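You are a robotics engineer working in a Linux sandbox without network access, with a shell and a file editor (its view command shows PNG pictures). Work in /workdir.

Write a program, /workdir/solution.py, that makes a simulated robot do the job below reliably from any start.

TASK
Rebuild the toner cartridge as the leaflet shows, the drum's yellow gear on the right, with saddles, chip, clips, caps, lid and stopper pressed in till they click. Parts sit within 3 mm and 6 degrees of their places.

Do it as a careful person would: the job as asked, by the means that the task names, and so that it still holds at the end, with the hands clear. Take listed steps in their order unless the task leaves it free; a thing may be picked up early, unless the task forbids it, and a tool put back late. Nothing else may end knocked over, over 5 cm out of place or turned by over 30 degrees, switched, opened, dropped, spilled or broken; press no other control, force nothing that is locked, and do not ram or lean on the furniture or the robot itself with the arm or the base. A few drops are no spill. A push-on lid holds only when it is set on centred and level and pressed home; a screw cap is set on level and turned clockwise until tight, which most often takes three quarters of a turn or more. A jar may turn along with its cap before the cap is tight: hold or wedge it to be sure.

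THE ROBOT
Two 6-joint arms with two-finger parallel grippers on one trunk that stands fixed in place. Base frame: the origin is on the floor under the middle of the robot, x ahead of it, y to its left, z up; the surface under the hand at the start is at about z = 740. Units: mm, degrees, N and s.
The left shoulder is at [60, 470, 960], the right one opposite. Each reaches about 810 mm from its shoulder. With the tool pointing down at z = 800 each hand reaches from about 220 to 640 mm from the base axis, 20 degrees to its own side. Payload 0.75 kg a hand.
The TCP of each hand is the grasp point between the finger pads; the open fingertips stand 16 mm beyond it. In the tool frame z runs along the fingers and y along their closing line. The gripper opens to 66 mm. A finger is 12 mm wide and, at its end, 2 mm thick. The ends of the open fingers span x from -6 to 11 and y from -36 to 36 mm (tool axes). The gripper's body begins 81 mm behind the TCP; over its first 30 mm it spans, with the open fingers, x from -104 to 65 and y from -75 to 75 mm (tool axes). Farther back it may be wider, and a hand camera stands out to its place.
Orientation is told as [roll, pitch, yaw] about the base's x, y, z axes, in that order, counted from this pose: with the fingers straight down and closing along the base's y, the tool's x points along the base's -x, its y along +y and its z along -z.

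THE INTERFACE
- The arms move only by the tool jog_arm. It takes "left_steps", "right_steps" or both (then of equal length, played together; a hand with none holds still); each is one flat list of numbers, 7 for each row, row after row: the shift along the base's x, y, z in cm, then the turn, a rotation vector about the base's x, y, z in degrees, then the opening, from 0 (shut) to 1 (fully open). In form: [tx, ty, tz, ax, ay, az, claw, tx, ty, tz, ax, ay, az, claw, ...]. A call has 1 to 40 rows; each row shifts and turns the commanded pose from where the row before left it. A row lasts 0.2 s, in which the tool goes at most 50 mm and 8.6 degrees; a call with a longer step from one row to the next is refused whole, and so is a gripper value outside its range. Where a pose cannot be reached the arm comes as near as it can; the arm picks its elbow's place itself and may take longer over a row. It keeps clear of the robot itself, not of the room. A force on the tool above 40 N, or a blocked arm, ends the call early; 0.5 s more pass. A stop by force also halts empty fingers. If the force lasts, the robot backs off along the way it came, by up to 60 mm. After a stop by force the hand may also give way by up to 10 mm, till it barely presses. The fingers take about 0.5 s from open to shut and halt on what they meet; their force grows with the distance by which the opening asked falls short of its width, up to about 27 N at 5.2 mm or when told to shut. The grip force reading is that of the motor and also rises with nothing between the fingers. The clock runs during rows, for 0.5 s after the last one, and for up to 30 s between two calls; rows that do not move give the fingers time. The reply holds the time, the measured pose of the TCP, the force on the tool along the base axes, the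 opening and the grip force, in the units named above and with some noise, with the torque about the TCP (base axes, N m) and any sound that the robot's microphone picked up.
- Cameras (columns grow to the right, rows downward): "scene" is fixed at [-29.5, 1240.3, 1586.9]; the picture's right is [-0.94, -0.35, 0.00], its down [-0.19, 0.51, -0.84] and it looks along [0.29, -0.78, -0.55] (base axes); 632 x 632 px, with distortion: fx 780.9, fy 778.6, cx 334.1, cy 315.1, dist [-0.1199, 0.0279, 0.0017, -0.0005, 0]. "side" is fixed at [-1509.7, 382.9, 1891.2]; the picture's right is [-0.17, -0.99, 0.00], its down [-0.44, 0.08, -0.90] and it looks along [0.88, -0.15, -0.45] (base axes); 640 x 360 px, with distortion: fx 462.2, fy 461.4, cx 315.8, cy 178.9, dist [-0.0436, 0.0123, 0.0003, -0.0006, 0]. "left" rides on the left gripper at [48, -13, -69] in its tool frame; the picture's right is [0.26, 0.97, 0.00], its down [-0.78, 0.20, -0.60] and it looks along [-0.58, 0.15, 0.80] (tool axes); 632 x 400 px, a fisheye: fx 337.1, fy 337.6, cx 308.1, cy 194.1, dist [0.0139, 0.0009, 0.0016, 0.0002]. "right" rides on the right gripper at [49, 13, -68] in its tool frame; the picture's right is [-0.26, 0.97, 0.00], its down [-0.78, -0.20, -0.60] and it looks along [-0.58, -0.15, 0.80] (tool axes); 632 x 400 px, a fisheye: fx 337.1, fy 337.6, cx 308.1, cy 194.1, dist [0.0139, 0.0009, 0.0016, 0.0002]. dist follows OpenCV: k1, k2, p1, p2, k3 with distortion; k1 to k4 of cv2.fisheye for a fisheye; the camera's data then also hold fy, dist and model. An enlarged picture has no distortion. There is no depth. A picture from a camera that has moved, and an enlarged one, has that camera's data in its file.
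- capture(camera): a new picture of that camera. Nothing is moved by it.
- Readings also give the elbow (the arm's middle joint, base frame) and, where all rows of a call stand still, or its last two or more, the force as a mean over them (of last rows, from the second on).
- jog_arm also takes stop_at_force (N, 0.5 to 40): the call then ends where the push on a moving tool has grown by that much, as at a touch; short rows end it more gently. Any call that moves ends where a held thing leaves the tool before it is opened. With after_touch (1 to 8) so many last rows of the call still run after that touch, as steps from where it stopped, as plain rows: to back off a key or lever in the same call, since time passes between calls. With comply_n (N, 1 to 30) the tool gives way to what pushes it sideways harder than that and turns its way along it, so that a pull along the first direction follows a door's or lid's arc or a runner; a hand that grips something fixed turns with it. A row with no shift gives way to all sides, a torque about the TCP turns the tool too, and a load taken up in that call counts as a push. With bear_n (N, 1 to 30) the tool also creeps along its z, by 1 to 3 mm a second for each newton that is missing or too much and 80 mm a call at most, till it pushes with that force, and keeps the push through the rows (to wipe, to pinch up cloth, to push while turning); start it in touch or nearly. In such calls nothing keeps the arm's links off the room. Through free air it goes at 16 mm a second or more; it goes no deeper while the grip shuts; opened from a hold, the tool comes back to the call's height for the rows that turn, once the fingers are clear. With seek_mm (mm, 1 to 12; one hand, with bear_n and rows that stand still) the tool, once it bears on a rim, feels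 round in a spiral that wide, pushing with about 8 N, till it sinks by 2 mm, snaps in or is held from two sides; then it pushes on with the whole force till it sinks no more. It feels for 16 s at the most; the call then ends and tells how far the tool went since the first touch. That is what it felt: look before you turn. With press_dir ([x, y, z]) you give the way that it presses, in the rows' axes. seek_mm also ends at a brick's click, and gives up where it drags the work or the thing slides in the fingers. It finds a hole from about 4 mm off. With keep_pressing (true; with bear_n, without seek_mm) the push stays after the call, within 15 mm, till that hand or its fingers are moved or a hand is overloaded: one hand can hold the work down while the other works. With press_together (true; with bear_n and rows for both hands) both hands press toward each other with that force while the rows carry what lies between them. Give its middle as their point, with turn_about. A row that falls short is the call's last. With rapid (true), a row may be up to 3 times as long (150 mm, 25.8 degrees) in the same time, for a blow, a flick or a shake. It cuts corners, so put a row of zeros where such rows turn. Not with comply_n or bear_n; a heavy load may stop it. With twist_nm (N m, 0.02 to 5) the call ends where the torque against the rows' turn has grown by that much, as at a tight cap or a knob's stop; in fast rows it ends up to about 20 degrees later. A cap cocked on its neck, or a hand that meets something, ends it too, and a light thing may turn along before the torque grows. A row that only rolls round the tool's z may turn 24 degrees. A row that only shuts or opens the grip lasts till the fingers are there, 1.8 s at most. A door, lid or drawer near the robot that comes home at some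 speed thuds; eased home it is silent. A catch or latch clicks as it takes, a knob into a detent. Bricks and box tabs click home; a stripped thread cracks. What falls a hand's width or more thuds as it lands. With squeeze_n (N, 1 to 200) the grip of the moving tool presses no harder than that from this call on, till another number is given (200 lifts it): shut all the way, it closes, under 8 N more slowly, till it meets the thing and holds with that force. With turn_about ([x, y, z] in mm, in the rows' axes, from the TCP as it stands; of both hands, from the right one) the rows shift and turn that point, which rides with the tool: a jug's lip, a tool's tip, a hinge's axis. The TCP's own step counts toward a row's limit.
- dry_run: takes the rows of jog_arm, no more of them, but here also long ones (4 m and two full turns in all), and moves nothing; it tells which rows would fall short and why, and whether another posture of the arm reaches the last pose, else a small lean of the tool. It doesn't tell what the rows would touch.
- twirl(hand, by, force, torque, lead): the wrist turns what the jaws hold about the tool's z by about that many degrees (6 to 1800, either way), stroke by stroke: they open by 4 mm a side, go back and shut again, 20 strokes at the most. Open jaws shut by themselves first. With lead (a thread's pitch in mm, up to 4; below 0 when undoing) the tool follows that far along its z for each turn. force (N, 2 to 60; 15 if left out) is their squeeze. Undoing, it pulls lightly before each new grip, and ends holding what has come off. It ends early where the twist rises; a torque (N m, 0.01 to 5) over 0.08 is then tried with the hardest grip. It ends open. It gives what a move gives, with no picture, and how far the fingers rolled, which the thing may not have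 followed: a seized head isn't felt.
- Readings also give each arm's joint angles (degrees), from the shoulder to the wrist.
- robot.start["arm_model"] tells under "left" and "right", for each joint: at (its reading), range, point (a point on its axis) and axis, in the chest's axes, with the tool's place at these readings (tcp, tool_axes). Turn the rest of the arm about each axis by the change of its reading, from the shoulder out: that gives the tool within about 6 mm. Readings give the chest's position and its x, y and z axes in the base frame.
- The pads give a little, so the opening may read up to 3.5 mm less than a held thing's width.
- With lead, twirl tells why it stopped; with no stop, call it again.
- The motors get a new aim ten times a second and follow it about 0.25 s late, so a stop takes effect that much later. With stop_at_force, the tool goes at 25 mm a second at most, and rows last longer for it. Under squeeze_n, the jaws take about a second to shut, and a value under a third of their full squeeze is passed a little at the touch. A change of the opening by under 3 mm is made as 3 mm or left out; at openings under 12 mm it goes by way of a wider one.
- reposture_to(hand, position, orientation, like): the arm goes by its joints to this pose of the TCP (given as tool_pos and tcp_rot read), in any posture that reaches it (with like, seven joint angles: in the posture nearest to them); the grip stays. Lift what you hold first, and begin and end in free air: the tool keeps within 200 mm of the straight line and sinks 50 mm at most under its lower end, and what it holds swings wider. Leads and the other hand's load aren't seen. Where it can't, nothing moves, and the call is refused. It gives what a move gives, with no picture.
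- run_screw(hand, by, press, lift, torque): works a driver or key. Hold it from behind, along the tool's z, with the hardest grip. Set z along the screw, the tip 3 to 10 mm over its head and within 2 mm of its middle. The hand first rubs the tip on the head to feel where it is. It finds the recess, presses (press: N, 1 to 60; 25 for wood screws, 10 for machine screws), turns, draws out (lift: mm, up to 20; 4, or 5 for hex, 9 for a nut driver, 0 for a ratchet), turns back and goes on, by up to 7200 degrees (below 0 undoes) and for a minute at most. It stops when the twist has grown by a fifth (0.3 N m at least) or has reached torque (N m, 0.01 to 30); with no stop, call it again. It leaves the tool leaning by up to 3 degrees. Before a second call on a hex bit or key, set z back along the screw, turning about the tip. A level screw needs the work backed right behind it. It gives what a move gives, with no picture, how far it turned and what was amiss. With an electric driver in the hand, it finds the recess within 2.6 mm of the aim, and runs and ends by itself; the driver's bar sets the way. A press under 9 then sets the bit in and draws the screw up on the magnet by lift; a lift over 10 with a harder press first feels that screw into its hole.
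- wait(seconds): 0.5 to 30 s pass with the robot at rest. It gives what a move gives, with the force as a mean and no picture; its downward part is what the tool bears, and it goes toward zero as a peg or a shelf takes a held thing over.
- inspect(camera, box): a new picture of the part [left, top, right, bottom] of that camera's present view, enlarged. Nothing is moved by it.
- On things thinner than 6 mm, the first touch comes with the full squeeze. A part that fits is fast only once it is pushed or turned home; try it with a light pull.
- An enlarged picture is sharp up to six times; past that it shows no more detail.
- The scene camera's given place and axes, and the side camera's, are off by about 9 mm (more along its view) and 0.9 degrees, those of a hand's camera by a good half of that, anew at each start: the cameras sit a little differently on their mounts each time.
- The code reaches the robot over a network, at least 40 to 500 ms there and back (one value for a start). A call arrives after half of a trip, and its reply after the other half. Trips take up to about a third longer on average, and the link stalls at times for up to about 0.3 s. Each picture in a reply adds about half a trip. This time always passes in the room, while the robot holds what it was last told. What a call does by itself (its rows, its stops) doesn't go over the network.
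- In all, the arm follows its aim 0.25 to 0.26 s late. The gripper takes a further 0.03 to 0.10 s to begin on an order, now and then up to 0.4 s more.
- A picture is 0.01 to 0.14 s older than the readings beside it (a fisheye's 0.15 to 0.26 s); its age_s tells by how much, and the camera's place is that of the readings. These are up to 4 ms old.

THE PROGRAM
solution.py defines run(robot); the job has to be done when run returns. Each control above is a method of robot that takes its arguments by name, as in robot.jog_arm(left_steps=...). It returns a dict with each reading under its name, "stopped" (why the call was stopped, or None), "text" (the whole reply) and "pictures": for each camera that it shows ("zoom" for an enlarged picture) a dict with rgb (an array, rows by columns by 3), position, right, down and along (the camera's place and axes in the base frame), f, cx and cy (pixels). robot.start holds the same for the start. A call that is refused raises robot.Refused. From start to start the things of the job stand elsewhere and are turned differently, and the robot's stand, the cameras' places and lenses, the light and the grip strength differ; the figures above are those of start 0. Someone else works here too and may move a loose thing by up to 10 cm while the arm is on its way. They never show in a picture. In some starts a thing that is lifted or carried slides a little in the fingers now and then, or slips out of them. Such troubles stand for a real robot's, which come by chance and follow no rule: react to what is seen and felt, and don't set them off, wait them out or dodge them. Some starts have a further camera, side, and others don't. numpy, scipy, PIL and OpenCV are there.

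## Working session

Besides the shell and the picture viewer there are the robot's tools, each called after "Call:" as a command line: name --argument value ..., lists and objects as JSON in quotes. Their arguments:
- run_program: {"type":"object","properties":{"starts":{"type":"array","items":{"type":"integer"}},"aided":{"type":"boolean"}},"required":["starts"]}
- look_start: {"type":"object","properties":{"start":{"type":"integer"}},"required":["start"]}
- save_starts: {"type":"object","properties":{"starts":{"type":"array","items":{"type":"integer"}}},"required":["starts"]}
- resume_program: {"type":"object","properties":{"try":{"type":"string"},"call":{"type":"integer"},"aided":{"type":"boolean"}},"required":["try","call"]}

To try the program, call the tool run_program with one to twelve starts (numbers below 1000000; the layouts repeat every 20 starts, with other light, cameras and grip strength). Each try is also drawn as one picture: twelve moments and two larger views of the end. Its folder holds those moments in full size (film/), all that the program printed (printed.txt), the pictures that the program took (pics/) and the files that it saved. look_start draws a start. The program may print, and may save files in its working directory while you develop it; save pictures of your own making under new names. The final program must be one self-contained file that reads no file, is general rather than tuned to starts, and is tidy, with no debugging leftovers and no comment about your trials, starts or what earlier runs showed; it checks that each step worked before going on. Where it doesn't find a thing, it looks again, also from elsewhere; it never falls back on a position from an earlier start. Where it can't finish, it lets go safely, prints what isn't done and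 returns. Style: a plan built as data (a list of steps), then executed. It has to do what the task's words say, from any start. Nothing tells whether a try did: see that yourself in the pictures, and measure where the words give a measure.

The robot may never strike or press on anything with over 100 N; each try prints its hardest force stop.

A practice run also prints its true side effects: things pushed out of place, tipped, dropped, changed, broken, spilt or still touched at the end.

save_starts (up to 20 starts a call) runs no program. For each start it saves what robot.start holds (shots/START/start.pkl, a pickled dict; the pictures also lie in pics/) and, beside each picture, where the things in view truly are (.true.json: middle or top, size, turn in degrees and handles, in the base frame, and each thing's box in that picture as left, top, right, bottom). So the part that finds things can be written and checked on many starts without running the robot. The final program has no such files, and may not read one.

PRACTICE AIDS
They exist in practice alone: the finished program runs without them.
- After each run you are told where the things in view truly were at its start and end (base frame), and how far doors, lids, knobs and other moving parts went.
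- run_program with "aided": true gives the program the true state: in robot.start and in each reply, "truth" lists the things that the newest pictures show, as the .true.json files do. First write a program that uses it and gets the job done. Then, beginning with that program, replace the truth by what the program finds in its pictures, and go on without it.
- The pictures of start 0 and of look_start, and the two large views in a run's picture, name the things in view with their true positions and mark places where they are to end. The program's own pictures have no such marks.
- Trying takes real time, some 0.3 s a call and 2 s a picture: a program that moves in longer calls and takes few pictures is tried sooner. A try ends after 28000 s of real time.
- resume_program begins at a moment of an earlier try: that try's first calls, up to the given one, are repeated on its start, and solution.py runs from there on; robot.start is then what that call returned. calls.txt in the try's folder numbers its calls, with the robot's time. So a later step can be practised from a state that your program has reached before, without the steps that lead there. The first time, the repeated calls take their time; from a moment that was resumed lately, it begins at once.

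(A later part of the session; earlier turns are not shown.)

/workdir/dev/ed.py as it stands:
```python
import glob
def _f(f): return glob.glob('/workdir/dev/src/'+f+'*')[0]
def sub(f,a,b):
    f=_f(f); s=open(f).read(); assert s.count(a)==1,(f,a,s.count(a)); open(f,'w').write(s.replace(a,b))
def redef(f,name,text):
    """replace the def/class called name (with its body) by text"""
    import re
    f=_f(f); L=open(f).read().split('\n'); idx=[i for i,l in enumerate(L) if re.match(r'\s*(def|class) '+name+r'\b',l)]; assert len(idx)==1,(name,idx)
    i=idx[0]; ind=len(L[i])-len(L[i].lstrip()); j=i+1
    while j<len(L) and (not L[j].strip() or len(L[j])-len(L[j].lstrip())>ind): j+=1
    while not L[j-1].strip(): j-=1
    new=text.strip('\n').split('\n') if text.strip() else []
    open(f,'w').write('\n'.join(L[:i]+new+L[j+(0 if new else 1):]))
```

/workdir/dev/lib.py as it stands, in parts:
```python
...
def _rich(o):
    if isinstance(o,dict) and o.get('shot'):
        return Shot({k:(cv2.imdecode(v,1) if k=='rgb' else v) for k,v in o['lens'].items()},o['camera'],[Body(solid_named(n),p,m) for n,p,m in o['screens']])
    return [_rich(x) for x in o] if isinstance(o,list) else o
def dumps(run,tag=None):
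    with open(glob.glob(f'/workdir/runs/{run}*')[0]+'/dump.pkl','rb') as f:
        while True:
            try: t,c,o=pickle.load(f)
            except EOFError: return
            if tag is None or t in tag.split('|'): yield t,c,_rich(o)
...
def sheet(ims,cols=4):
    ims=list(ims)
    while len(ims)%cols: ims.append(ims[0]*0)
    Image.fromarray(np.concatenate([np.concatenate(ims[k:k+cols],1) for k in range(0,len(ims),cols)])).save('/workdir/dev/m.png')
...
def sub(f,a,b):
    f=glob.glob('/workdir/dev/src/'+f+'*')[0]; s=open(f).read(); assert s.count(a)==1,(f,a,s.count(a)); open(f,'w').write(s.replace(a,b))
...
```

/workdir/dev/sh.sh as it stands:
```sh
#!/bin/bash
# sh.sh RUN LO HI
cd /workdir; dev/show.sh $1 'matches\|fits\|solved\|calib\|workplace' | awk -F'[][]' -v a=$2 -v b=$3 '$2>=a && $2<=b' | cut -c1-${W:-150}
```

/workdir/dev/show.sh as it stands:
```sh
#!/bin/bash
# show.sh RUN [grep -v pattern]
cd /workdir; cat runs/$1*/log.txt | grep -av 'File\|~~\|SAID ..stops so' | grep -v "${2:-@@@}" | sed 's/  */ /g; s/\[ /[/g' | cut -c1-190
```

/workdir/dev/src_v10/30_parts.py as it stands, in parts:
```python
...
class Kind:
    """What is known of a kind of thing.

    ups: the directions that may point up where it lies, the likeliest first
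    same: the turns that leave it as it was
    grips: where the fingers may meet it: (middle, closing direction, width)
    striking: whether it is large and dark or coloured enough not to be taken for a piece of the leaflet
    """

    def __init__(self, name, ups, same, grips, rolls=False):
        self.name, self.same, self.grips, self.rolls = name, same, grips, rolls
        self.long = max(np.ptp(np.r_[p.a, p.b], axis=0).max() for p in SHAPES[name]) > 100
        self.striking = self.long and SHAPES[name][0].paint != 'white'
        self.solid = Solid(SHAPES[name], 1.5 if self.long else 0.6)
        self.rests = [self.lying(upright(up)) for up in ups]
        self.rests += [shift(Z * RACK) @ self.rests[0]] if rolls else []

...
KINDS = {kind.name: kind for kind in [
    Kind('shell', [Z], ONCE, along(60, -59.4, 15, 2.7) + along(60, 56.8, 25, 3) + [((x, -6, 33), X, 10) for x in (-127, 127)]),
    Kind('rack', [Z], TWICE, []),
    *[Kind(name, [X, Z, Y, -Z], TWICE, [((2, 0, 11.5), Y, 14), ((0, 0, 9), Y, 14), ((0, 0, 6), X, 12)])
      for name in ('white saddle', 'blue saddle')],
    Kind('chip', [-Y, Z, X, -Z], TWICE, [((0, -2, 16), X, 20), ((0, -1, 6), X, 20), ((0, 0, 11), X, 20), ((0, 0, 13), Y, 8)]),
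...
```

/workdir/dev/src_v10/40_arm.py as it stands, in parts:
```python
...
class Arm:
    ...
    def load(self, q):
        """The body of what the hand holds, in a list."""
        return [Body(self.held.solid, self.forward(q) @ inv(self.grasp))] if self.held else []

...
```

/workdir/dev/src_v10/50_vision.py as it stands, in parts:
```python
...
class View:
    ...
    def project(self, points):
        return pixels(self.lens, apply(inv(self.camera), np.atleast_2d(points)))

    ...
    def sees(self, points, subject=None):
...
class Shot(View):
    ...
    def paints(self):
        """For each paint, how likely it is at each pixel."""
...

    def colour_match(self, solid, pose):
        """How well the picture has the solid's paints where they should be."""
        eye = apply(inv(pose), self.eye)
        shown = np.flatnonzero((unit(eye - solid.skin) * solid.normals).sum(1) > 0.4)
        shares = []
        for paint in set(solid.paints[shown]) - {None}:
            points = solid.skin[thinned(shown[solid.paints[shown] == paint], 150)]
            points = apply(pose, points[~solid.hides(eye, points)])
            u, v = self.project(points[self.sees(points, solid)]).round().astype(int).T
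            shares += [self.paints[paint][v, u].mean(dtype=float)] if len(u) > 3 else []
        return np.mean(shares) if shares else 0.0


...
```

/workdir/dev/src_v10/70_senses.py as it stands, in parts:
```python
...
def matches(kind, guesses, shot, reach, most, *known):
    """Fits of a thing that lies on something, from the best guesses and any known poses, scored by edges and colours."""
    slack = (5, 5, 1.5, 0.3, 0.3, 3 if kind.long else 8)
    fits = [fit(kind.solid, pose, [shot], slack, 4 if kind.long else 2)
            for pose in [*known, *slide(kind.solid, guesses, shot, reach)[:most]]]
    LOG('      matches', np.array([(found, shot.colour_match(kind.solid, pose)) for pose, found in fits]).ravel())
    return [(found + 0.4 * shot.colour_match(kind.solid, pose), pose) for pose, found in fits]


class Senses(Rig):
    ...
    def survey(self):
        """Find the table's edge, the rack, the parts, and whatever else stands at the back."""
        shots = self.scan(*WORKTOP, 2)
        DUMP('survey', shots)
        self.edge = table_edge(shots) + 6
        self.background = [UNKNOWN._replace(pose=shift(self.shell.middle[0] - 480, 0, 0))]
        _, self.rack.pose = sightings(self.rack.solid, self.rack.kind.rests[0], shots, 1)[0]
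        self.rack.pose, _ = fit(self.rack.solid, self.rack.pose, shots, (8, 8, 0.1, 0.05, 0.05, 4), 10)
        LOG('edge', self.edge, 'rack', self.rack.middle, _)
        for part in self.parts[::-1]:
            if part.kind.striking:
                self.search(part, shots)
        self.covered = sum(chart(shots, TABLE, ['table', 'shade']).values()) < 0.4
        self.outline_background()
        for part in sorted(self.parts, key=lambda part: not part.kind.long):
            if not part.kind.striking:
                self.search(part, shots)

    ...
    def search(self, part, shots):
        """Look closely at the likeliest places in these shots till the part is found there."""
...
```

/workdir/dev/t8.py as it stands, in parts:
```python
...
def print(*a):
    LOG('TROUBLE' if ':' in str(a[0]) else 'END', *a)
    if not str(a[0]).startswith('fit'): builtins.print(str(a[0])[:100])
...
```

```bash
cd /workdir; W=200 dev/sh.sh 053_start122 782 884 | head -90; sed -n '825,836p' runs/053_start122/calls.txt | cut -c1-300
```

```text
[782] find shell 0.62 [0.47 0.35 0.89 0.02 0.24 -0.07]
[782] STATE 13
[782] STEP 13 fit the cap
[782] plan cap 5.05 R(306,-88,up0)0°w52=0.1 R(298,-144,up0)0°w52=0.1 R(298,-144,up0)38°w52=1.1 R(395,-219,up2)52°w52=2.2
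[786] last look cap 1.2 [-0.61 1.17 -1.37 -0.02 0.06 -0.07]
[786] take cap right 64 [-0.6 1.17 -1.38 -0.02 0.06 -0.07]
[787] approach 1 0.16
[788] close in 0.88 [-0.28 0.74 0.88]
[789] gripped 51.5 52 [-0.06 0.68 0.49 0.29 -0.07 -0.25]
[791] in hand cap 0.82 [0.31 -0.03 -1.1 -0.79 -1.68 -0.33] 51.5 True
[795] in hand cap 0.89 [0.06 -0.02 -0.03 -0.38 -0.13 -0.14] 51.5 True
[796] approach 1 0.6
[799] close in 1.54 [0.81 1.01 1.54]
[802] plan cap 3.26 R(299,-143,up0)38°w52=1.0 R(395,-219,up2)52°w52=2.2
[805] last look cap 1.13 [-0.16 0.74 0.07 0.02 0. -0.23]
[805] take cap right 64 [-0.11 0.75 0.08 0.02 0. -0.23]
[808] approach 3 0.81
[809] close in -0.25 [0.17 0.04 -0.29]
[810] gripped 51.3 52 [-0.34 -2.12 -0.61 -0.09 0. -0.38]
[812] in hand cap 0.89 [-0.72 0.02 2.21 -0.38 0.53 -0.03] 51.3 True
[817] shell [6.83 3.26 0.17 0.08 -0.07 0.97]
[817] in hand cap 0.88 [-0.15 -0.05 0.33 0.14 -0.07 0.03] 51.3 True
[817] joint 0.64 0.78 [6.88 2.96 0.35 0.04 -0.09 0.94]
[820] observer True [0.01]
[823] shell [-0.16 0.33 0.45 0.12 -0.05 0.16] [0.91 -0.19 1.01 -0.14 0.16 -0.34]
[823] in hand cap 0.82 [-0.02 0.04 0.01 0.07 -0.35 0.06] 51.3 True
[823] joint 0.63 0.8 [-0.1 0.11 0.56 0.14 -0.05 0.16]
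[826] approach 3 0.7
[827] down (0, 0) [-0.01 0.25 3.51 -0.01 0.25 3.51]
[828] press 4 [0.2 0.09 -0.1 ] [-4.4 -3.8 8.6] 51.3
[829] press 8 [0.3 0.08 -0.21] [-4.8 -3.5 16.7] 51.3
[830] press 12 [0.51 0.18 -1.08] [-6.3 -5.7 20.8] 51.3
[831] press 16 [1.11 -0.29 -2.65] [-5.7 -4.8 26. ] 51.3
[832] press 20 [1.29 -0.31 -5.18] [-6.8 -4.1 31.7] 51.5
[833] SAID ['stopped in row 3 (right hand): the force on the tool passed its limit at 40 N (the readings are from after the stop); the commanded pose is now the measured one']
[833] TROUBLE fit the cap: the right arm was stopped: stopped in row 3 (right hand): the force on the tool passed its limit at 40 N (the readings are from after the stop); the commanded pose
[842] in hand cap 0.87 [0.94 -0.01 -1.45 0.83 6.71 0.46] 51.5 True
[843] approach 1 0.42
[844] close in 0.78 [0.47 -0.03 0.78]
[847] STEP 13 fit the cap
[851] find shell 0.63 [0.02 0.63 0.66 0.06 0.04 0.37]
[853] recognise cap 0.95 0.29 [296.66 -134.61 746. ] [1. 0. 0.] -84
[853] background {-290: 690, -260: 690, -230: 690, -200: 690, -170: 690, -140: 690, -110: 690, -80: 690, -50: 710, -20: 710, 10: 710, 40: 710, 70: 710, 100: 710, 240: 690, 270: 670, 300: 690
[853] plan cap 3.57 R(300,-143,up0)45°w52=1.2 R(405,-216,up2)45°w52=2.4
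[856] last look cap 0.93 [-0.25 1.21 -0.73 -0.05 0.02 -0.31]
[856] take cap right 64 [-0.14 1.26 -0.74 -0.05 0.02 -0.31]
[857] approach 1 0.9
[858] close in 0.08 [-0.32 0.07 -0.08]
[859] gripped 51.3 52 [-0.29 -0.29 -0.24 0.2 -0.2 0.06]
[861] in hand cap 0.82 [0.43 -0.07 -0.02 -0.11 1.22 -0.22] 51.3 True
[865] shell [0.55 1.12 -0.16 0.01 -0.04 -0.02]
[865] in hand cap 0.9 [-0.81 0.01 0.87 -0.1 -2.28 -0.1 ] 51.3 True
[865] joint 0.68 0.84 [0.34 0.97 -0.01 -0.03 -0.05 0.1 ]
[866] observer False 
[868] shell [0.95 -0.07 0.15 0. -0.02 -0.41]
[868] in hand cap 0.85 [-0.03 0.03 -0.07 -0.07 0.69 -0.02] 51.3 True
[868] joint 0.59 0.86 [0.69 0.06 0.37 0.03 0.01 -0.31]
[873] approach 5 0.71
[874] down (0, 0) [1.04 -0.13 3.38 1.04 -0.13 3.38]
[875] press 4 [-0.34 0.2 -2.29] [-3.2 -3.2 6.4] 51.3
[876] SAID ['heard: snap']
[876] press 8 [-0.04 0.39 -3.5 ] [-6. -5.5 14.3] 51.3
[876] pressed True [0.65 -0.16 -0.11 0.65 -0.16 -0.11]
[884] find shell 0.64 [-0.62 -0.48 -0.05 0.08 0.03 0.18]
[884] STATE 14
[884] STEP 14 fit the clip
[884] plan clip 0.5 L(279,1,up2)0°w13=0.2 L(363,22,up2)0°w13=0.2
825 2703.8 s jog_arm
826 2706.5 s jog_arm
827 2708.3 s jog_arm
828 2709.6 s jog_arm
829 2710.9 s jog_arm
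830 2712.2 s jog_arm
831 2713.5 s jog_arm
832 2714.8 s jog_arm
833 2716.0 s jog_arm
834 2717.3 s jog_arm
835 2718.6 s jog_arm
836 2722.9 s jog_arm
```

```bash
cd /workdir; cat dev/src/80_hands*
```

```text
# ---------------------------------------------------------------- taking, leaving and fitting

TIP = np.array([[3, 0, 14.0]])
STANDING = (4, 4, 0.7, 0.2, 0.2, 1)
# Where beside its seat, as the pictures have it, a part is tried in turn.
TRIES = [(0, 0), (0, 0), (1, 0), (-1, 0), (0, 1), (0, -1)]


class Hands(Planner):
    """The rig, able to move things."""
    under_way = None

    def room(self, part, tool, width):
        """How wide the fingers may open round a part there."""
        around = self.obstacles([part])
        plays = (play for play, margin in ((12, 3), (9, 2.5), (7, 2), (5, 1))
                 if not touches(fingers(shift(Z * margin) @ tool, width + play), around, margin))
        return min(FULL_GAP, width + next(plays, 3.5))

    def has_room(self, arm, tool):
        """Whether the hand, as it holds a part, can be there at a pinch."""
        bodies = [b._replace(margin=b.margin / 2 - 0.5) for b in arm.bodies(arm.solve(tool), arm.gap + 1)]
        return arm.strain(tool) < np.inf and not touches(bodies, self.obstacles([arm.held]))

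    def move(self, arm, goal, pace=8.0):
        arm.follow(arm.line(arm.tool, goal, pace))

    def close_in(self, arm, goal, way):
        """Go on along the way to the goal; returns how far short of it the fingertips stay."""
        def short():
            return (apply(goal, TIP) - apply(arm.tool, TIP))[0] @ way

        arm.advance(way * short())
        for _ in range(2):
            if 1 < short() < 6:
                arm.advance(way * min(short(), 3))
        LOG('    close in', short(), (apply(arm.tool, TIP) - apply(goal, TIP))[0])
        return short()

    def doubt_around(self, part, within):
        """What lies so near a part will have to be looked at anew."""
        self.things()
        for other in self.parts:
            if other.pose is not None and touches([other.body], [part.body], within):
                other.sure = False

    def give_way(self, arm, part):
        """Something unforeseen has stopped the hand at a part: any neighbour may have been moved there."""
        arm.relax()
        self.doubt_around(part, 100)
        raise Trouble('the hand met something at the %s' % part.name)

    def take(self, part, transfer):
        """Close the hand on a part, after a last look at it from just above."""
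        arm, grasp, planned = transfer.arm, transfer.grasp, part.pose
        self.park(arm.twin)
        arm.opening, part.sure = self.room(part, planned @ grasp, transfer.width), False
        self.travel(arm, planned @ grasp @ shift(-Z * BACK))
        self.last_look(part, arm)
        goal = part.pose @ grasp
        LOG('  take', part.name, arm.hand, arm.opening, step_between(planned @ grasp, goal))
        arm.approach(goal @ shift(-Z * 20), goal[:3, 2], TIP, 0.9)
        if self.close_in(arm, goal, goal[:3, 2]) > 3:
            self.give_way(arm, part)
        self.close_on(arm, part, transfer.width)
        LOG('    gripped', arm.gap, transfer.width, step_between(goal, arm.tool))
        arm.held, arm.grasp = part, grasp @ shift((inv(goal) @ arm.tool)[:3, 3] * (1, 0, 1))

    def close_on(self, arm, part, width):
        arm.grip(0)
        if not max(width - 3.5, 0.5) < arm.gap < width + 2:
            self.release(arm, part, max(arm.gap, width))
            raise Trouble('the fingers missed the %s' % part.name)

    def release(self, arm, part, width):
        self.things()
        arm.held = None
        arm.grip(self.room(part, arm.tool, width))
        self.move(arm, arm.tool @ shift(-Z * 15), 4)
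        self.move(arm, arm.tool @ shift(Z * (15 - BACK)))

    def in_hand(self, arm, shots):
        """A model of the held part as the shots have it between the fingers, where it may have slid or turned."""
        def slid(pose, xs, zs, tilts):
            return [tool @ moved_about(inv(tool) @ pose, TIP[0], np.array([x, 0, z, 0, tilt, 0]))
                    for x, z, tilt in product(xs, zs, tilts)]

        part, tool = arm.held, arm.tool
        model = Model(part.solid, tool @ inv(arm.grasp), (2.5, 0.7, 1.5, 1.5, 4, 1.5), tool[:3, :3])
        if part.kind.long:
            pose, found = best_fit(model, slid(model.pose, [0], [0], (-2.5, 2.5)), shots, 3)
            if found < 0.7:
                pose, _ = best_fit(model, [pose, *slid(model.pose, [0], (-3, 0, 3), np.arange(-10, 11, 2.5))], shots, 3)
            pose, found = best_fit(model, [pose @ shift(X * x) for x in (-8, -4, 0, 4, 8)], shots, 3)
        else:
            pose, found = best_fit(model, [], shots, 3)
            if found < 0.7:
                pose, found = best_fit(model, [pose, *slid(model.pose, (-4, 0, 4), (-5, 0, 3), range(-60, 61, 15))], shots, 3)
        pinched = touches(fingers(tool, arm.gap), [Body(part.solid, pose)], 3)
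        LOG('    in hand', part.name, found, step_between(inv(tool) @ model.pose @ shift(part.solid.middle), inv(tool) @ pose @ shift(part.solid.middle)), arm.gap, pinched)
        DUMP('hand', [(part.name, shot, model.pose, pose) for shot in shots])
        return model._replace(pose=pose) if found > 0.35 and pinched else model

    def check_grasp(self, arm):
        self.things()
        part = arm.held
        shots = [self.shoot(arm, bounds(part.solid, part.pose, 8))] + (self.close_ups(arm, part) if part.kind.long else [])
        arm.grasp = inv(self.in_hand(arm, shots).pose) @ arm.tool

    def put_down(self, part, transfer):
        """Leave the held part on the table: as planned, or as it hangs if it is too far askew in the fingers."""
        arm, planned = transfer.arm, transfer.end @ transfer.grasp
        self.travel(arm, shift(Z * LIFT) @ planned)
        self.check_grasp(arm)
        goal = transfer.end @ arm.grasp
        part.sure = self.has_room(arm, goal)
        if not part.sure:
            lowest, due = (apply(pose, part.solid.corners)[:, 2].min() for pose in (planned @ inv(arm.grasp), transfer.end))
            goal = shift(Z * max(due - lowest, 1)) @ planned
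        arm.approach(shift(Z * 9) @ goal, -Z, TIP, 3)
        if self.close_in(arm, shift(-Z) @ goal, -Z) > 6.5 and transfer.end is not transfer.start:
            self.give_way(arm, part)
        self.release(arm, part, transfer.width)
        part.pose = shift(*(part.middle - apply(transfer.end, part.solid.middle))[:2], 0) @ transfer.end

    def shell_near(self, shot):
        """The shell's pose in a shot that shows some of it, from about where it should be."""
        shell = Model(self.shell.solid, self.shell.pose, STANDING)
        turned = [spun(shell.pose, self.shell.middle, angle) for angle in (-1.5, 0, 1.5)]
        pose, found = best_fit(shell, slide(shell.solid, turned, shot, 10)[:2], [shot], 2.5)
        if found < 0.68:
            beside = shell.pose @ about(Z, 60) @ shift(X * 3) @ inv(about(Z, 60))
            pose, _ = best_fit(shell._replace(pose=pose), beside, [shot], 2.5)
        return pose

    def watch(self, part, eyes, model_of):
        """Look at a part at the shell from these arms, and fit the shell and a model of the part to their shots.
        Sets the shell's pose as the first camera has it; returns the part's pose and the share of its edges found."""
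        self.things()
        around = bounds(part.solid, part.pose, 14 if part.kind.long else 36)
        groups = [[self.shoot(eye, around), *self.close_ups(eye, part)] for eye in eyes]
        seen = [self.shell_near(group[0]) for group in groups]
        LOG('    shell', *[step_between(self.shell.pose, pose) for pose in seen])
        DUMP('shell', [('shell', group[0], self.shell.pose, pose) for group, pose in zip(groups, seen)])
        for group, pose in zip(groups, seen):
            for shot in group:
                shot.camera = seen[0] @ inv(pose) @ shot.camera
        shots = sum(groups, [])
        model = model_of(shots if part.kind.long else [group[-1] for group in groups])
        (pose, found), result = fit_all([Model(self.shell.solid, seen[0], STANDING), model], shots, 2, loose=True)
        LOG('    joint', found, result[1], step_between(self.shell.pose, pose))
        if found < 0.4:
            raise Trouble('the shell is not where it was')
        self.shell.pose = pose
        return result

    def watch_held(self, arm, eyes):
        pose, found = self.watch(arm.held, eyes, partial(self.in_hand, arm))
        if found < 0.35:
            raise Trouble('the %s cannot be made out in the hand' % arm.held.name)
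        arm.grasp = inv(pose) @ arm.tool

    def observer(self, arm, part):
        """Bring the other arm's camera to watch the part from another side, both ends of a long one.
        Returns a list of that arm, empty if it finds no such view."""
        self.things()
        across = np.eye(3) - part.kind.long * np.outer(part.pose[:3, 0], part.pose[:3, 0])
        own = unit((part.middle - (arm.tool @ arm.mount)[:3, 3]) @ across)

        def alike(other, poses):
            return 2 * (unit((part.middle - (poses @ other.mount)[:, :3, 3]) @ across) @ own) ** 2

        if part.kind.long:
            ends = np.concatenate([grid_over(end, 18, 18) for end in apply(part.pose, part.ends)])
            other = self.face([arm.twin], ends, (260, 320), (15, 30, 45), [part, self.shell], alike, 1)
        else:
            skin = apply(part.pose, thinned(part.solid.skin, 24))
            other = self.face([arm.twin], skin, (170, 230, 290), (15, 30, 45, 58), [part], alike, 0.8)
        LOG('    observer', other is not None, other and self.share_seen(other, other.tool, 66, ends, [part, self.shell]) if part.kind.long else '', alike(other, other.tool[None]) if other else '')
        return [other] if other else []

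    def insert(self, part, transfer):
        """Bring the held part to its seat, press it home if it is one that clicks, and let go."""
        arm, entry, drop = transfer.arm, part.entry, part.drop
        seat = shift(-Z * drop) @ inv(self.place) @ transfer.end
        sunk = (1.5, 1.5, min(entry - 2.5, 0.6 * entry)) if part.push else (np.inf, np.inf, (entry + drop) / 2)
        self.shell.sure = False

        def above(height, aside=(0, 0)):
            return self.shell.pose @ shift(*aside, height) @ seat @ arm.grasp

        def miss():
            return apply(inv(self.shell.pose) @ arm.tool @ inv(arm.grasp), part.ends) - apply(seat, part.ends)

        def check_room():
            if not self.has_room(arm, above(1 if part.push else drop + 4)):
                raise Trouble('the %s sits askew in the fingers' % part.name)

        self.travel(arm, above(LIFT + drop))
        try:
            self.watch_held(arm, [arm])
        except Trouble:
            self.watch_held(arm, [arm] + self.observer(arm, part))
        check_room()
        self.move(arm, above(entry + 11), 6)
        eyes = [arm] + self.observer(arm, part)
        for aside in TRIES:
            self.watch_held(arm, eyes)
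            check_room()
            arm.approach(above(entry + 3.5, aside), -Z, apply(inv(arm.grasp), part.ends), 0.8 if part.kind.long else 0.6)
            lead = arm.aim - arm.angles
            arm.advance(-Z * (miss()[:, 2].mean() - (entry - 3 if part.push else drop - 0.5)))
            LOG('  down', aside, miss().ravel())
            if part.push:
                self.press(arm, part, lead, lambda: miss()[:, 2].max() > 0.75 * entry)
                LOG('  pressed', self.latched(part), miss().ravel())
            elif miss()[:, 2].mean() > drop + 1:
                arm.advance(-Z * min(miss()[:, 2].mean() - drop, 4))
            arm.relax()
            if part.push and self.latched(part):
                self.shell.pose = self.shell.pose @ shift(*miss().mean(0)[:2], 0)
                break
            self.watch_held(arm, eyes)
            LOG('  rests', miss().ravel())
            if (np.abs(miss()) < sunk).all():
                break
            self.move(arm, shift(Z * (entry + 11 - miss()[:, 2].min())) @ arm.tool, 4)
        else:
            raise Trouble('the %s does not go into its place' % part.name)
        self.release(arm, part, transfer.width)
        if not part.push and not self.seated(part, eyes) and not self.seated(part, self.onlookers(part)):
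            raise Trouble('the %s has not sunk into its seat' % part.name)
        self.mark(part, True)

    def onlookers(self, part):
        """Bring both cameras to where they see a part in the shell from above; a list of the arms that got there."""
        self.withdraw()
        arm = self.find_shell()
        return [arm] + self.observer(arm, part)

    def seated(self, part, eyes):
        """Whether a part that was only laid in has sunk into its seat at both ends."""
        seat, middle = part.seat, apply(part.seat, part.solid.middle)

        def lying(shots):
            model = Model(part.solid, self.shell.pose @ seat, (2, 2, 2, 3, 3, 3))
            raised = [self.shell.pose @ moved_about(seat, middle, np.r_[0, 0, (a + b) / 2, 0, np.degrees((a - b) / 250), 0])
                      for a, b in product((0, part.entry / 2, part.entry), repeat=2) if a or b]
            return model._replace(pose=best_fit(model, raised, shots, 3)[0])

        part.pose = self.shell.pose @ seat
        part.pose, found = self.watch(part, eyes, lying)
        miss = apply(inv(self.shell.pose) @ part.pose, part.ends) - apply(seat, part.ends)
        LOG('  seated', found, miss.ravel())
        part.sure = found > 0.5
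        return part.sure and np.abs(miss[:, :2]).max() < 3 and miss[:, 2].max() < 3

    def mark(self, part, fitted):
        """A part that is fitted counts as a piece of the shell."""
        part.fitted = fitted
        self.shell.solid = Solid(SHAPES['shell'] + [p._replace(a=apply(other.seat, p.a), b=apply(other.seat, p.b))
                                                    for other in self.parts if other.fitted for p in other.solid.pieces], 1.5)

    def press(self, arm, part, lead, blocked=lambda: False):
        """Push a part straight down, ever harder till it clicks, unless it is blocked above its guide."""
        contact = arm.tool
        for force in range(4, part.push + 1, 4):
            felt = np.linalg.norm(arm.reply[arm.hand + '_contact_force'])
            if self.latched(part) or felt > 34 or force > 8 and blocked():
                break
            self.things()
            level = shift(Z * (arm.tool - contact)[2, 3]) @ contact
            arm.command([arm.solve(level) + lead + arm.yielding(part.middle, -Z * force)] * 3)
            LOG('    press', force, (apply(arm.tool, TIP) - apply(contact, TIP))[0], np.array(arm.reply[arm.hand + '_contact_force']), arm.gap)

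    def push_home(self, part):
        """Press on a part that stands in its place with the shut fingertips of the hand that reaches it best."""
        def tool(hold, height):
            return self.shell.pose @ part.seat @ part.button @ shift(Z * height) @ hold @ shift(-3, 0, -16)

        holds = [(arm, lean, yaw @ turn(np.r_[lean, 0]) @ DOWN) for arm in self.arms for yaw in about(Z, 90)
                 for lean in np.array([(0, 0), (10, 0), (-10, 0), (0, 10), (0, -10), (20, 0), (-20, 0)])]
        for arm, _, hold in sorted(holds, key=lambda h: h[0].strain(tool(h[2], 0)) + np.abs(h[1]).sum() / 20):
            if (arm.strain(tool(hold, 0)) < np.inf and not cramped(arm, tool(hold, -25), 0)
                    and not touches(arm.bodies(arm.solve(tool(hold, 7)), 0), self.obstacles(), 1)):
                self.park(arm.twin)
                arm.opening, part.pose = 0, self.shell.pose @ part.seat
                self.travel(arm, tool(hold, LIFT))
                self.shell.pose = self.shell_near(self.shoot(arm, bounds(part.solid, part.pose, 36)))
                arm.approach(tool(hold, 10), -Z, TIP, 0.8)
                lead = arm.aim - arm.angles
                arm.advance(-Z * 9)
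                self.press(arm, part, lead)
                LOG('  pushed home', part.name, self.latched(), (inv(tool(hold, 0)) @ arm.tool)[:3, 3])
                self.move(arm, tool(hold, LIFT), 6)
                return

    def secure(self, part):
        """Press this part and then its neighbours till all have clicked."""
        clicking = [other for other in self.parts if other.fitted and other.push]
        nearest = sorted(clicking, key=lambda other: np.linalg.norm(other.seat - part.seat))[:3]
        for other in nearest:
            self.push_home(other)
            if self.latched():
                return
        self.mark(nearest[0], False)
        raise Trouble('the %s does not click home' % nearest[0].name)

    def convey(self, part, transfer):
        """Lift a thing and leave it in its seat or on the table."""
        self.under_way = part, transfer
        self.take(part, transfer)
        self.move(transfer.arm, shift(Z * LIFT) @ transfer.arm.tool, 6)
        self.check_grasp(transfer.arm)
        (self.insert if transfer.final else self.put_down)(part, transfer)
        self.under_way = None

    def drag(self, part, transfer):
        """Slide a thing over the table."""
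        self.under_way = part, transfer
        self.take(part, transfer)
        self.move(transfer.arm, transfer.end @ transfer.grasp, 6)
        self.release(transfer.arm, part, transfer.width)
        self.under_way = None

    def rake(self, part, ways):
        """Push a part over the table with the shut fingertips, the first of these ways that is free; whether that was done."""
        around, others = self.obstacles([part]), self.things([part]) + self.background
        for way, length, lean, yaw, arm in product(ways, (70, 40), (20, 30, 40, 0), TWICE, self.arms):
            behind = part.middle - way * (20 + ((part.middle - apply(part.pose, part.solid.corners)) @ way).max())
            hold = turn(np.cross(Z, way) * lean) @ turn(Z * heading(way)) @ yaw @ DOWN @ shift(-3, 0, -16)
            start = shift(*behind[:2], TABLE + 2 + lean / 12) @ hold
            stroke = np.array([shift(way * far + Z * high) @ start
                               for far, high in ((0, LIFT), (0, 0), (length + 12, 0), (length, LIFT))])
            if (all(self.free(part, shift(way * far) @ part.pose, others, margin) for far, margin in ((length, 10), (20, 0)))
                    and arm.strain(stroke).max() < np.inf and self.clear(arm, list(arm.solve(stroke)), 1, around, 0)
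                    and not touches(fingers(start, 0), [part.body], 2)):
                LOG('rake', part.name, way, length, lean, arm.hand)
                self.park(arm.twin)
                self.doubt_around(part, 15)
                arm.opening = 0
                self.travel(arm, stroke[3])
                self.move(arm, stroke[0])
                arm.approach(shift(Z * 12) @ start, -Z, TIP, 3)
                self.close_in(arm, start, -Z)
                arm.follow(arm.line(start, stroke[2], 4), trust=0)
                LOG('  raked', step_between(stroke[2], arm.tool))
                self.move(arm, stroke[3])
                part.pose = shift(way * length) @ part.pose
                return True
        return False

    def forward(self, part, direct):
        """Bring a part one move nearer to its seat. A long flat one that is hard to get at is first drawn toward the robot,
        and any that the fingers cannot take where it lies is pushed into the open."""
        if part.kind.long and not part.kind.rolls and Stand(self.arms, part.kind, part.pose, self.obstacles([part])).easiest() > 4:
            if self.rake(part, [-np.sign(part.pose[0, 1]) * part.pose[:3, 1]]):
                return
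        if transfer := self.next_transfer(part, direct):
            self.convey(part, transfer)
            return
        ways = about(Z, 30)[:, :3, 0]
        if not self.rake(part, ways[np.argsort(-clearance(part.middle + 55 * ways, self.things([part])))]):
            part.pose, part.sure = None, False
            raise Trouble('no grasp takes the %s from where it lies to its place' % part.name)

    def bring_shell(self, place, kind, means):
        """Take the shell to a place by these means, if a hand can."""
        shell, around = self.shell, self.obstacles([self.shell])
        start, end = (Stand(self.arms, kind, pose, around + [Body(shell.solid, pose)]) for pose in (shell.pose, place))
        start.shun(shell.failed)
        _, chain = cheapest_chain(start, [], end, True)
        LOG('bring shell', _, shell.pose[:3, 3], place[:3, 3])
        if chain:
            means(shell, self.transfer_of(kind, chain)._replace(final=False))
            self.find_shell()

    def position_shell(self):
        """Have the shell at its workplace, after clearing its way."""
        self.place = self.workplace()
        if self.place is not self.shell.pose:
            for part in self.parts * 2:
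                if not part.fitted and touches([part.body], self.track(self.place), 10):
                    self.forward(part, direct=False)
                    self.catch_up()
            stopover = self.stopover(self.place)
            self.bring_shell(stopover, self.shell.kind, self.drag)
            if stopover is not self.place:
                self.bring_shell(self.place, HANGING_SHELL, self.convey)
            self.place = self.shell.pose

    def install(self, part):
        """Bring a part into its seat, by way of the table if it has to be taken anew, and see that all stays there."""
        for _ in range(8):
            self.catch_up()
            missing = [other for other in self.parts[:self.parts.index(part) + 1] if not other.fitted]
            if not self.latched():
                self.secure(part)
            elif missing:
                self.position_shell()
                self.forward(missing[0], direct=True)
            else:
                return
        raise Trouble('the %s does not come to lie as it should' % part.name)

    def recover(self):
        """After trouble: put back what is still held, and draw the hands up from the table."""
        part, transfer = self.under_way or (None, None)
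        if part and part.push and self.latched(part):
            self.mark(part, True)
        for arm in self.arms:
            arm.grip(arm.opening)
            standing = arm.held is self.shell and (arm.tool @ inv(arm.grasp))[2, 3] < TABLE + 5
            if arm.held and (arm.gap < 0.5 or part.fitted or standing):
                self.release(arm, part, transfer.width)
                part.pose = part.pose if part.fitted else self.settled(part.kind, part.pose)
            if apply(arm.tool, TIP)[0, 2] < TABLE + 110:
                self.move(arm, shift(Z * LIFT) @ arm.tool if arm.held else arm.tool @ shift(-Z * BACK), 6)
        if part:
            if transfer.arm.held:
                self.put_down(part, transfer._replace(end=transfer.start))
                part.sure = False
            part.failed.append(transfer)
        self.under_way, self.shell.sure = None, False

    def withdraw(self):
        for arm in self.arms:
            self.park(arm)
```

```bash
cd /workdir; cat dev/presses.py; python3 dev/presses.py 053; python3 dev/presses.py 051;  python3 dev/presses.py 050
```

```text
import glob,re,sys,collections,numpy as np
D=collections.defaultdict(list)
for d in sorted(sum((glob.glob('/workdir/runs/%s*'%r) for r in sys.argv[1:]),[])):
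    L=open(d+'/log.txt',errors='ignore').read().split('\n'); cur=None; out=None
    for l in L:
        m=re.search(r'plan (.*?) [\d.]+ (.*)',l)
        if m: cur=m.group(1)
        if ' down ' in l:
            v=np.array(re.findall(r'-?[\d.]+',l.split('[')[-1]),float); out=dict(id=d.split('/')[-1][:3]+'/'+d.split('start')[-1]+l.split()[0],z=max(v[2],v[5]),xy=v[:2],h={})
        elif out and ' press ' in l: out['h'][int(l.split()[2])]=out['z']+float(re.findall(r'-?[\d.]+',l.split('[')[2])[2])
        elif out and 'pressed' in l: D[cur,l.split()[2]=='True'].append(out); out=None
for (k,ok),v in sorted(D.items()):
    if ok:
        print(k,len(v),'xy',np.mean([o['xy'] for o in v],0).round(2),np.std([o['xy'] for o in v],0).round(2),'down',np.percentile([o['z'] for o in v],[0,50,100]).round(1),*['%d:%s'%(f,np.percentile(h,[50,90,100]).round(1)) for f in (4,8,12,16) for h in [[o['h'][f] for o in v if f in o['h']]] if h])
    else:
        for o in v:
            if k!='clip' or '-v' in sys.argv: print('   no click',k,o['id'],o['xy'],o['z'],*['%.1f'%x for x in o['h'].values()])
blue saddle 9 xy [-0.06 -0.05] [0.35 0.26] down [1.1 2.5 4.5] 4:[1.  1.2 1.3] 8:[0.8 0.9 1. ] 12:[0.6 0.8 0.9] 16:[-0.4 -0.1 -0.1]
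   no click cap 053/143[769] [1.26 2.54] 7.15 7.3 7.2
cap 18 xy [ 0.06 -0.06] [0.47 0.37] down [3.2 3.9 6. ] 4:[1.3 3.4 5.3] 8:[0.3 1.  1.3] 12:[0.  0.2 0.4]
chip 9 xy [0.35 0.34] [0.22 0.27] down [6.7 7.1 8.1] 4:[6.3 6.6 6.7] 8:[4.5 5.3 5.6] 12:[0.  1.1 3.5] 16:[-0.4 -0.4 -0.4]
clip 18 xy [0.08 0.41] [0.46 0.28] down [4.7 5.9 8.8] 4:[3.5 5.2 5.6] 8:[1.6 2.4 2.7] 12:[0.5 1.5 2.4] 16:[0.7 1.4 1.6]
lid 9 xy [0.   0.38] [0.57 0.39] down [2.4 3.7 4.9] 4:[1.7 2.3 3.5] 8:[1.3 1.6 1.8] 12:[1.3 1.5 1.9] 16:[1.1 1.5 1.8]
   no click stopper 053/116[630] [-1.32  0.81] 5.42 5.4 5.2
   no click stopper 053/116[643] [-0.96  1.69] 5.69 5.6 5.6
stopper 9 xy [-0.12  0.19] [0.41 0.27] down [1.9 4.  5.4] 4:[1.5 1.9 2.6] 8:[1.3 1.4 1.4] 12:[1.1 1.4 1.4] 16:[1.1 1.3 1.3]
white saddle 9 xy [ 0.07 -0.24] [0.39 0.35] down [1.1 2.1 3.8] 4:[1.1 1.3 1.4] 8:[1.  1.2 1.2] 12:[0.7 0.9 0.9] 16:[-0.3 -0.   0.1]
   no click blue saddle 051/130[454] [ 0.08 -0.31] 1.4 1.1 1.0 0.9 0.8 0.8 0.7 0.7
blue saddle 8 xy [ 0.06 -0.01] [0.54 0.33] down [1.2 2.  4.2] 4:[0.9 1.4 1.9] 8:[0.8 1.2 1.5] 12:[0.5 0.8 0.9] 16:[-0.3 -0.1 -0. ]
   no click cap 051/104[839] [-0.77  1.13] 6.98 6.9 6.8
cap 16 xy [ 0.02 -0.03] [0.26 0.49] down [2.5 4.  6.4] 4:[1.2 2.4 5.1] 8:[0.1 0.9 1.1] 12:[0.1 0.3 0.3]
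chip 10 xy [-0.07  0.29] [0.6  0.35] down [6.3 7.1 7.8] 4:[5.6 6.7 7.6] 8:[4.2 4.9 5.8] 12:[-0.1  0.6  3.4] 16:[-0.5 -0.5 -0.5]
clip 16 xy [0.13 0.42] [0.31 0.35] down [5.6 6.3 8.5] 4:[3.4 4.6 5.3] 8:[1.6 1.9 2.2] 12:[0.6 1.2 1.6] 16:[0.3 0.5 0.5]
lid 8 xy [-0.51  0.88] [0.66 0.87] down [1.  3.2 6.5] 4:[1.6 2.9 4. ] 8:[1.5 1.9 2. ] 12:[1.4 1.7 2. ] 16:[1.4 1.6 1.8]
stopper 8 xy [-0.3  0.3] [0.23 0.28] down [3.  3.9 5.1] 4:[1.6 1.8 1.9] 8:[1.4 1.7 1.7] 12:[1.3 1.5 1.8] 16:[1.2 1.4 1.5]
   no click white saddle 051/130[384] [0.43 0.51] 2.48 2.3 2.1 1.7 1.5 1.4 1.4
white saddle 9 xy [ 0.32 -0.16] [0.23 0.34] down [1.1 2.2 3.5] 4:[1.  1.4 1.9] 8:[0.9 1.1 1.1] 12:[0.7 0.9 1. ] 16:[-0.2 -0.   0. ]
   no click blue saddle 050/138[465] [0.27 1.03] 4.1 4.6 4.5
blue saddle 10 xy [-0.19 -0.01] [0.23 0.15] down [1.2 2.  3.7] 4:[1.  1.3 1.4] 8:[1.  1.2 1.3] 12:[0.7 0.9 1.1] 16:[-0.2  0.1  0.3]
   no click cap 050/138[842] [1.02 2.06] 6.62 6.7 6.8
cap 20 xy [-0.07  0.01] [0.48 0.44] down [3.4 4.4 6.8] 4:[1.4 3.7 6.7] 8:[0.2 0.9 1.2] 12:[-0.1  0.1  0.1]
   no click chip 050/138[361] [-0.42  0.52] 10.78 9.0 6.9
chip 10 xy [-0.16 -0.01] [0.54 0.22] down [6.4 7.3 8.5] 4:[6.2 6.3 6.9] 8:[4.3 4.6 5.6] 12:[-0.2  0.5  4. ] 16:[-0. -0. -0.]
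clip 20 xy [0.08 0.27] [0.3  0.25] down [4.8 6.7 8.5] 4:[3.2 4.9 5.9] 8:[1.3 2.1 2.5] 12:[0.6 1.2 1.3] 16:[0.1 0.2 0.3]
lid 10 xy [-0.19  0.74] [0.66 0.57] down [1.7 3.4 5.4] 4:[1.6 2.2 2.6] 8:[1.2 1.4 1.5] 12:[1.1 1.3 1.4] 16:[1.  1.2 1.3]
   no click stopper 050/117[727] [-1.23  1.45] 5.86 6.0 5.9
stopper 10 xy [-0.33  0.44] [0.55 0.47] down [1.7 3.8 5.5] 4:[1.5 1.9 2.3] 8:[1.2 1.4 1.6] 12:[1.2 1.2 1.4] 16:[1.  1.3 1.5]
   no click white saddle 050/117[357] [0.28 0.51] 2.34 2.0 1.9 1.8 1.7 1.7 1.5
white saddle 9 xy [ 0.05 -0.14] [0.49 0.4 ] down [1.2 3.3 5.1] 4:[1.1 1.3 1.4] 8:[0.9 1.1 1.1] 12:[0.7 1.  1.1] 16:[-0.3 -0.1 -0.1]
```

```bash
cd /workdir; cat > dev/felt.py <<'E'
import glob,re,sys,collections,numpy as np
D=collections.defaultdict(list); inc=[]
for d in sorted(glob.glob('/workdir/runs/04[4-9]*')+glob.glob('/workdir/runs/05*')):
    try: L=open(d+'/log.txt',errors='ignore').read().split('\n')
    except: continue
    cur=None; seq=[]
    for l in L:
        m=re.search(r'plan (.*?) [\d.]+ (.*)',l)
        if m: cur=m.group(1)
        if ' down ' in l:
            seq=[]; z=np.array(re.findall(r'-?[\d.]+',l.split('[')[-1]),float); z=max(z[2],z[5])
        elif ' press ' in l:
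            f=np.linalg.norm(np.array(re.findall(r'-?[\d.]+',l.split('[')[3].split(']')[0]),float)); h=z+float(re.findall(r'-?[\d.]+',l.split('[')[2])[2])
            if seq: inc.append(f-seq[-1][1])
            seq.append((int(l.split()[2]),f,h))
        elif 'pressed' in l or 'pushed home' in l:
            if 'True' in l and len(seq)>1: D[cur if 'pressed' in l else 'tip'].append((seq[-1][0],seq[-2][1],seq[-2][2]))
            seq=[]
for k,v in D.items():
    v=np.array(v); print(k,len(v),'force',np.percentile(v[:,0],[0,50,90,100]),'felt before',np.percentile(v[:,1],[50,90,97,100]).round(1),'height before',np.percentile(v[:,2],[0,5,50]).round(1))
print(np.percentile(inc,[50,90,99,100]))
E
python3 dev/felt.py; grep -a -l 'passed its limit' runs/0[45]*/log.txt
```

```text
chip 61 force [12. 12. 12. 16.] felt before [ 8.9 10.8 11.3 12. ] height before [3.4 3.4 4.3]
white saddle 56 force [12. 16. 16. 16.] felt before [14.  16.6 17.1 17.3] height before [0.2 0.4 0.8]
blue saddle 56 force [12. 16. 16. 16.] felt before [14.6 16.5 17.7 18.7] height before [-0.   0.3  0.7]
lid 54 force [20. 28. 28. 32.] felt before [22.6 24.8 25.6 26.8] height before [0.2 0.3 0.9]
stopper 54 force [20. 20. 24. 28.] felt before [20.4 21.9 22.7 23.5] height before [-0.8 -0.   1. ]
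cap 108 force [ 8.  8. 12. 20.] felt before [ 6.8 10.8 12.8 27.6] height before [-1.1  0.6  1.1]
clip 107 force [ 8. 12. 16. 16.] felt before [11.9 14.5 15.5 18.2] height before [0.6 0.9 1.5]
tip 9 force [ 8.  12.  16.8 20. ] felt before [13.9 16.5 19.6 20.9] height before [-5.8 -5.7 -3.2]
[ 3.76527066  7.49388579 10.64493073 13.98043575]
runs/040_start51/log.txt
runs/040_start52/log.txt
runs/043_start57/log.txt
runs/053_start122/log.txt
```

```bash
cd /workdir; export OMP_NUM_THREADS=1 OPENBLAS_NUM_THREADS=1; python3 - <<'E'
exec(open('/workdir/dev/ed.py').read())
sub('50','''    def colour_match(self, solid, pose):
        """How well the picture has the solid's paints where they should be."""''','''    def colour_match(self, solid, pose, instead=None):
        """How well the picture has the solid's paints where they should be, or another paint instead of them."""''')
sub('50','self.paints[paint][v, u].mean','self.paints[instead or paint][v, u].mean')
sub('30','''    striking: whether it is large''','''    unlike: the paint of another kind that has the same shape
    striking: whether it is large''')
sub('30','''grips, rolls=False):
        self.name, self.same, self.grips, self.rolls = name, same, grips, rolls''','''grips, rolls=False, unlike=None):
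        self.name, self.same, self.grips, self.rolls, self.unlike = name, same, grips, rolls, unlike''')
sub('30','''((0, 0, 6), X, 12)])
      for name in ('white saddle', 'blue saddle')],''','''((0, 0, 6), X, 12)], unlike=other)
      for name, other in (('white saddle', 'blue'), ('blue saddle', 'white'))],''')
sub('70','''    slack = (5, 5, 1.5, 0.3, 0.3, 3 if kind.long else 8)
''','''    def colours(pose):
        return 0.4 * shot.colour_match(kind.solid, pose) - (shot.colour_match(kind.solid, pose, kind.unlike) if kind.unlike else 0)

    slack = (5, 5, 1.5, 0.3, 0.3, 3 if kind.long else 8)
''')
sub('70','return [(found + 0.4 * shot.colour_match(kind.solid, pose), pose) for','return [(found + colours(pose), pose) for')
sub('70','''        for part in sorted(self.parts, key=lambda part: not part.kind.long):''','''        for part in sorted(self.parts, key=lambda part: (not part.kind.long, part.solid.pieces[0].paint == 'white')):''')
sub('80','felt > 34','felt > 31')
E
cat > dev/t_w.py <<'E'
exec(open('/workdir/dev/lib.py').read())
R={'white saddle':[],'blue saddle':[]}
for d in sorted(glob.glob('/workdir/runs/04[4-9]*')+glob.glob('/workdir/runs/05*'))[int(sys.argv[1])::2]:
    run=d.split('/')[-1]
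    if not _o.path.exists(d+'/dump.pkl'): continue
    with open(d+'/dump.pkl','rb') as f:
        while True:
            try: t,c,o=pickle.load(f)
            except EOFError: break
            if t=='recognise' and 'saddle' in o[0]:
                name,shot,p0,p=_rich(list(o)); k=KINDS[name]
                R[name].append((shot.colour_match(k.solid,p),shot.colour_match(k.solid,p,k.unlike)))
                if R[name][-1][1]>.05: print(run,c,name,R[name][-1])
for n,v in R.items(): print(n,len(v),np.percentile(v,[0,5,50,95,100],axis=0).T)
E
(timeout 550 python3 dev/t_w.py 0 & timeout 550 python3 dev/t_w.py 1; wait)
```

```text
053_start114 130 white saddle (np.float64(0.0025962426001767077), np.float64(0.9697750964796686))
white saddle 101 [[0.   0.   0.51 0.97 0.98]
 [0.   0.   0.   0.   0.97]]
blue saddle 108 [[0.   0.66 1.   1.   1.  ]
 [0.   0.   0.   0.   0.01]]
white saddle 104 [[0.   0.   0.5  0.97 0.98]
 [0.   0.   0.   0.   0.  ]]
blue saddle 114 [[0.   0.78 1.   1.   1.  ]
 [0.   0.   0.   0.   0.  ]]
```

```bash
cd /workdir; for d in runs/04[4-9]* runs/05*; do echo -n "${d##*start}:$(grep -a 'candidate white' $d/log.txt | awk '{print $5}' | tr '\n' ',') "; done; echo; for k in cap clip stopper chip auger; do echo $k; grep -ah "candidate $k" runs/04[4-9]*/log.txt runs/05*/log.txt | awk '{print $4}' | sort -n | head -12 | tr '\n' ' '; echo; done
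```

```text
66:0.75, 67:0.72, 68:0.63, 69:0.64, 70:0.8, 71:0.53, 72:0.71, 78:0.75, 83:0.65, 85:0.76, 83: 73:0.76, 74:0.32, 75:0.69, 76:0.71, 77:0.8, 79:0.83, 80:0.66, 81:0.71, 82:0.65,0.82, 98:0.71, 18: 118:0.69, 90:0.81, 103:0.5, 110:0.81,0.77, 84:0.74, 86:0.66, 87:0.58,0.57, 88:0.69, 89:0.7, 91:0.79, 97:0.69, 99:0.6, 100:0.77, 107:0.59, 117:0.59, 119:0.79, 138:0.77, 92:0.75, 93:0.5, 94:0.31, 95:0.66, 96:0.71,0.76, 101:0.68, 102:0.52, 104:0.66, 105:0.58, 106:0.58, 108:0.61, 109:0.72, 111:0.62, 123:0.74, 130:0.8, 108: 112:0.76, 113:0.69, 114:0.24, 115:0.72, 116:0.67, 120:0.76, 121:0.63, 122:0.6,0.72, 128:0.61, 143:0.7, 
cap
0.55 0.55 0.57 0.58 0.67 0.67 0.67 0.69 0.7 0.7 0.71 0.71 
clip
0.18 0.23 0.25 0.35 0.36 0.46 0.5 0.51 0.66 0.67 0.67 0.68 
stopper
0.89 0.89 0.9 0.9 0.9 0.9 0.91 0.91 0.91 0.91 0.92 0.92 
chip
0.49 0.54 0.56 0.57 0.61 0.61 0.61 0.61 0.61 0.62 0.62 0.63 
auger
0.54 0.57 0.59 0.61 0.62 0.62 0.62 0.63 0.63 0.64 0.64 0.64 grep: runs/047_start18/log.txt: No such file or directory
```

```bash
cd /workdir; export OMP_NUM_THREADS=1 OPENBLAS_NUM_THREADS=1; cat > dev/t_w.py <<'E'
exec(open('/workdir/dev/lib.py').read())
ims=[]
for run in ('053_start114','050_start94','046_start74'):
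    t,c,shots=next(dumps(run,'survey'))
    P=np.array([421,148,750.])
    best=sorted([s for s in shots if s.sees(P[None])[0]],key=lambda s:np.linalg.norm(s.eye-P))[:4]
    for s in best:
        u,v=s.project(P)[0].astype(int); a=np.pad(s.lens['rgb'],((40,40),(40,40),(0,0)))[v:v+80,u:u+80]
        pw=[np.pad(s.paints[n].astype('f4'),40)[v:v+80,u:u+80] for n in('white','grey','floor')]
        b=(np.stack(pw,-1)*255).astype('u1')
        ims+= [cv2.resize(x,None,fx=2.5,fy=2.5,interpolation=0) for x in(a,b)]
    while len(ims)%8: ims.append(ims[0]*0)
sheet(ims,8)
E
ls runs | grep -E 'start(74|94|114|54|34|14)$'; python3 dev/t_w.py
```

```text
020_start34
021_start34
022_start34
023_start34
041_start54
042_start54
046_start74
050_start94
053_start114
```

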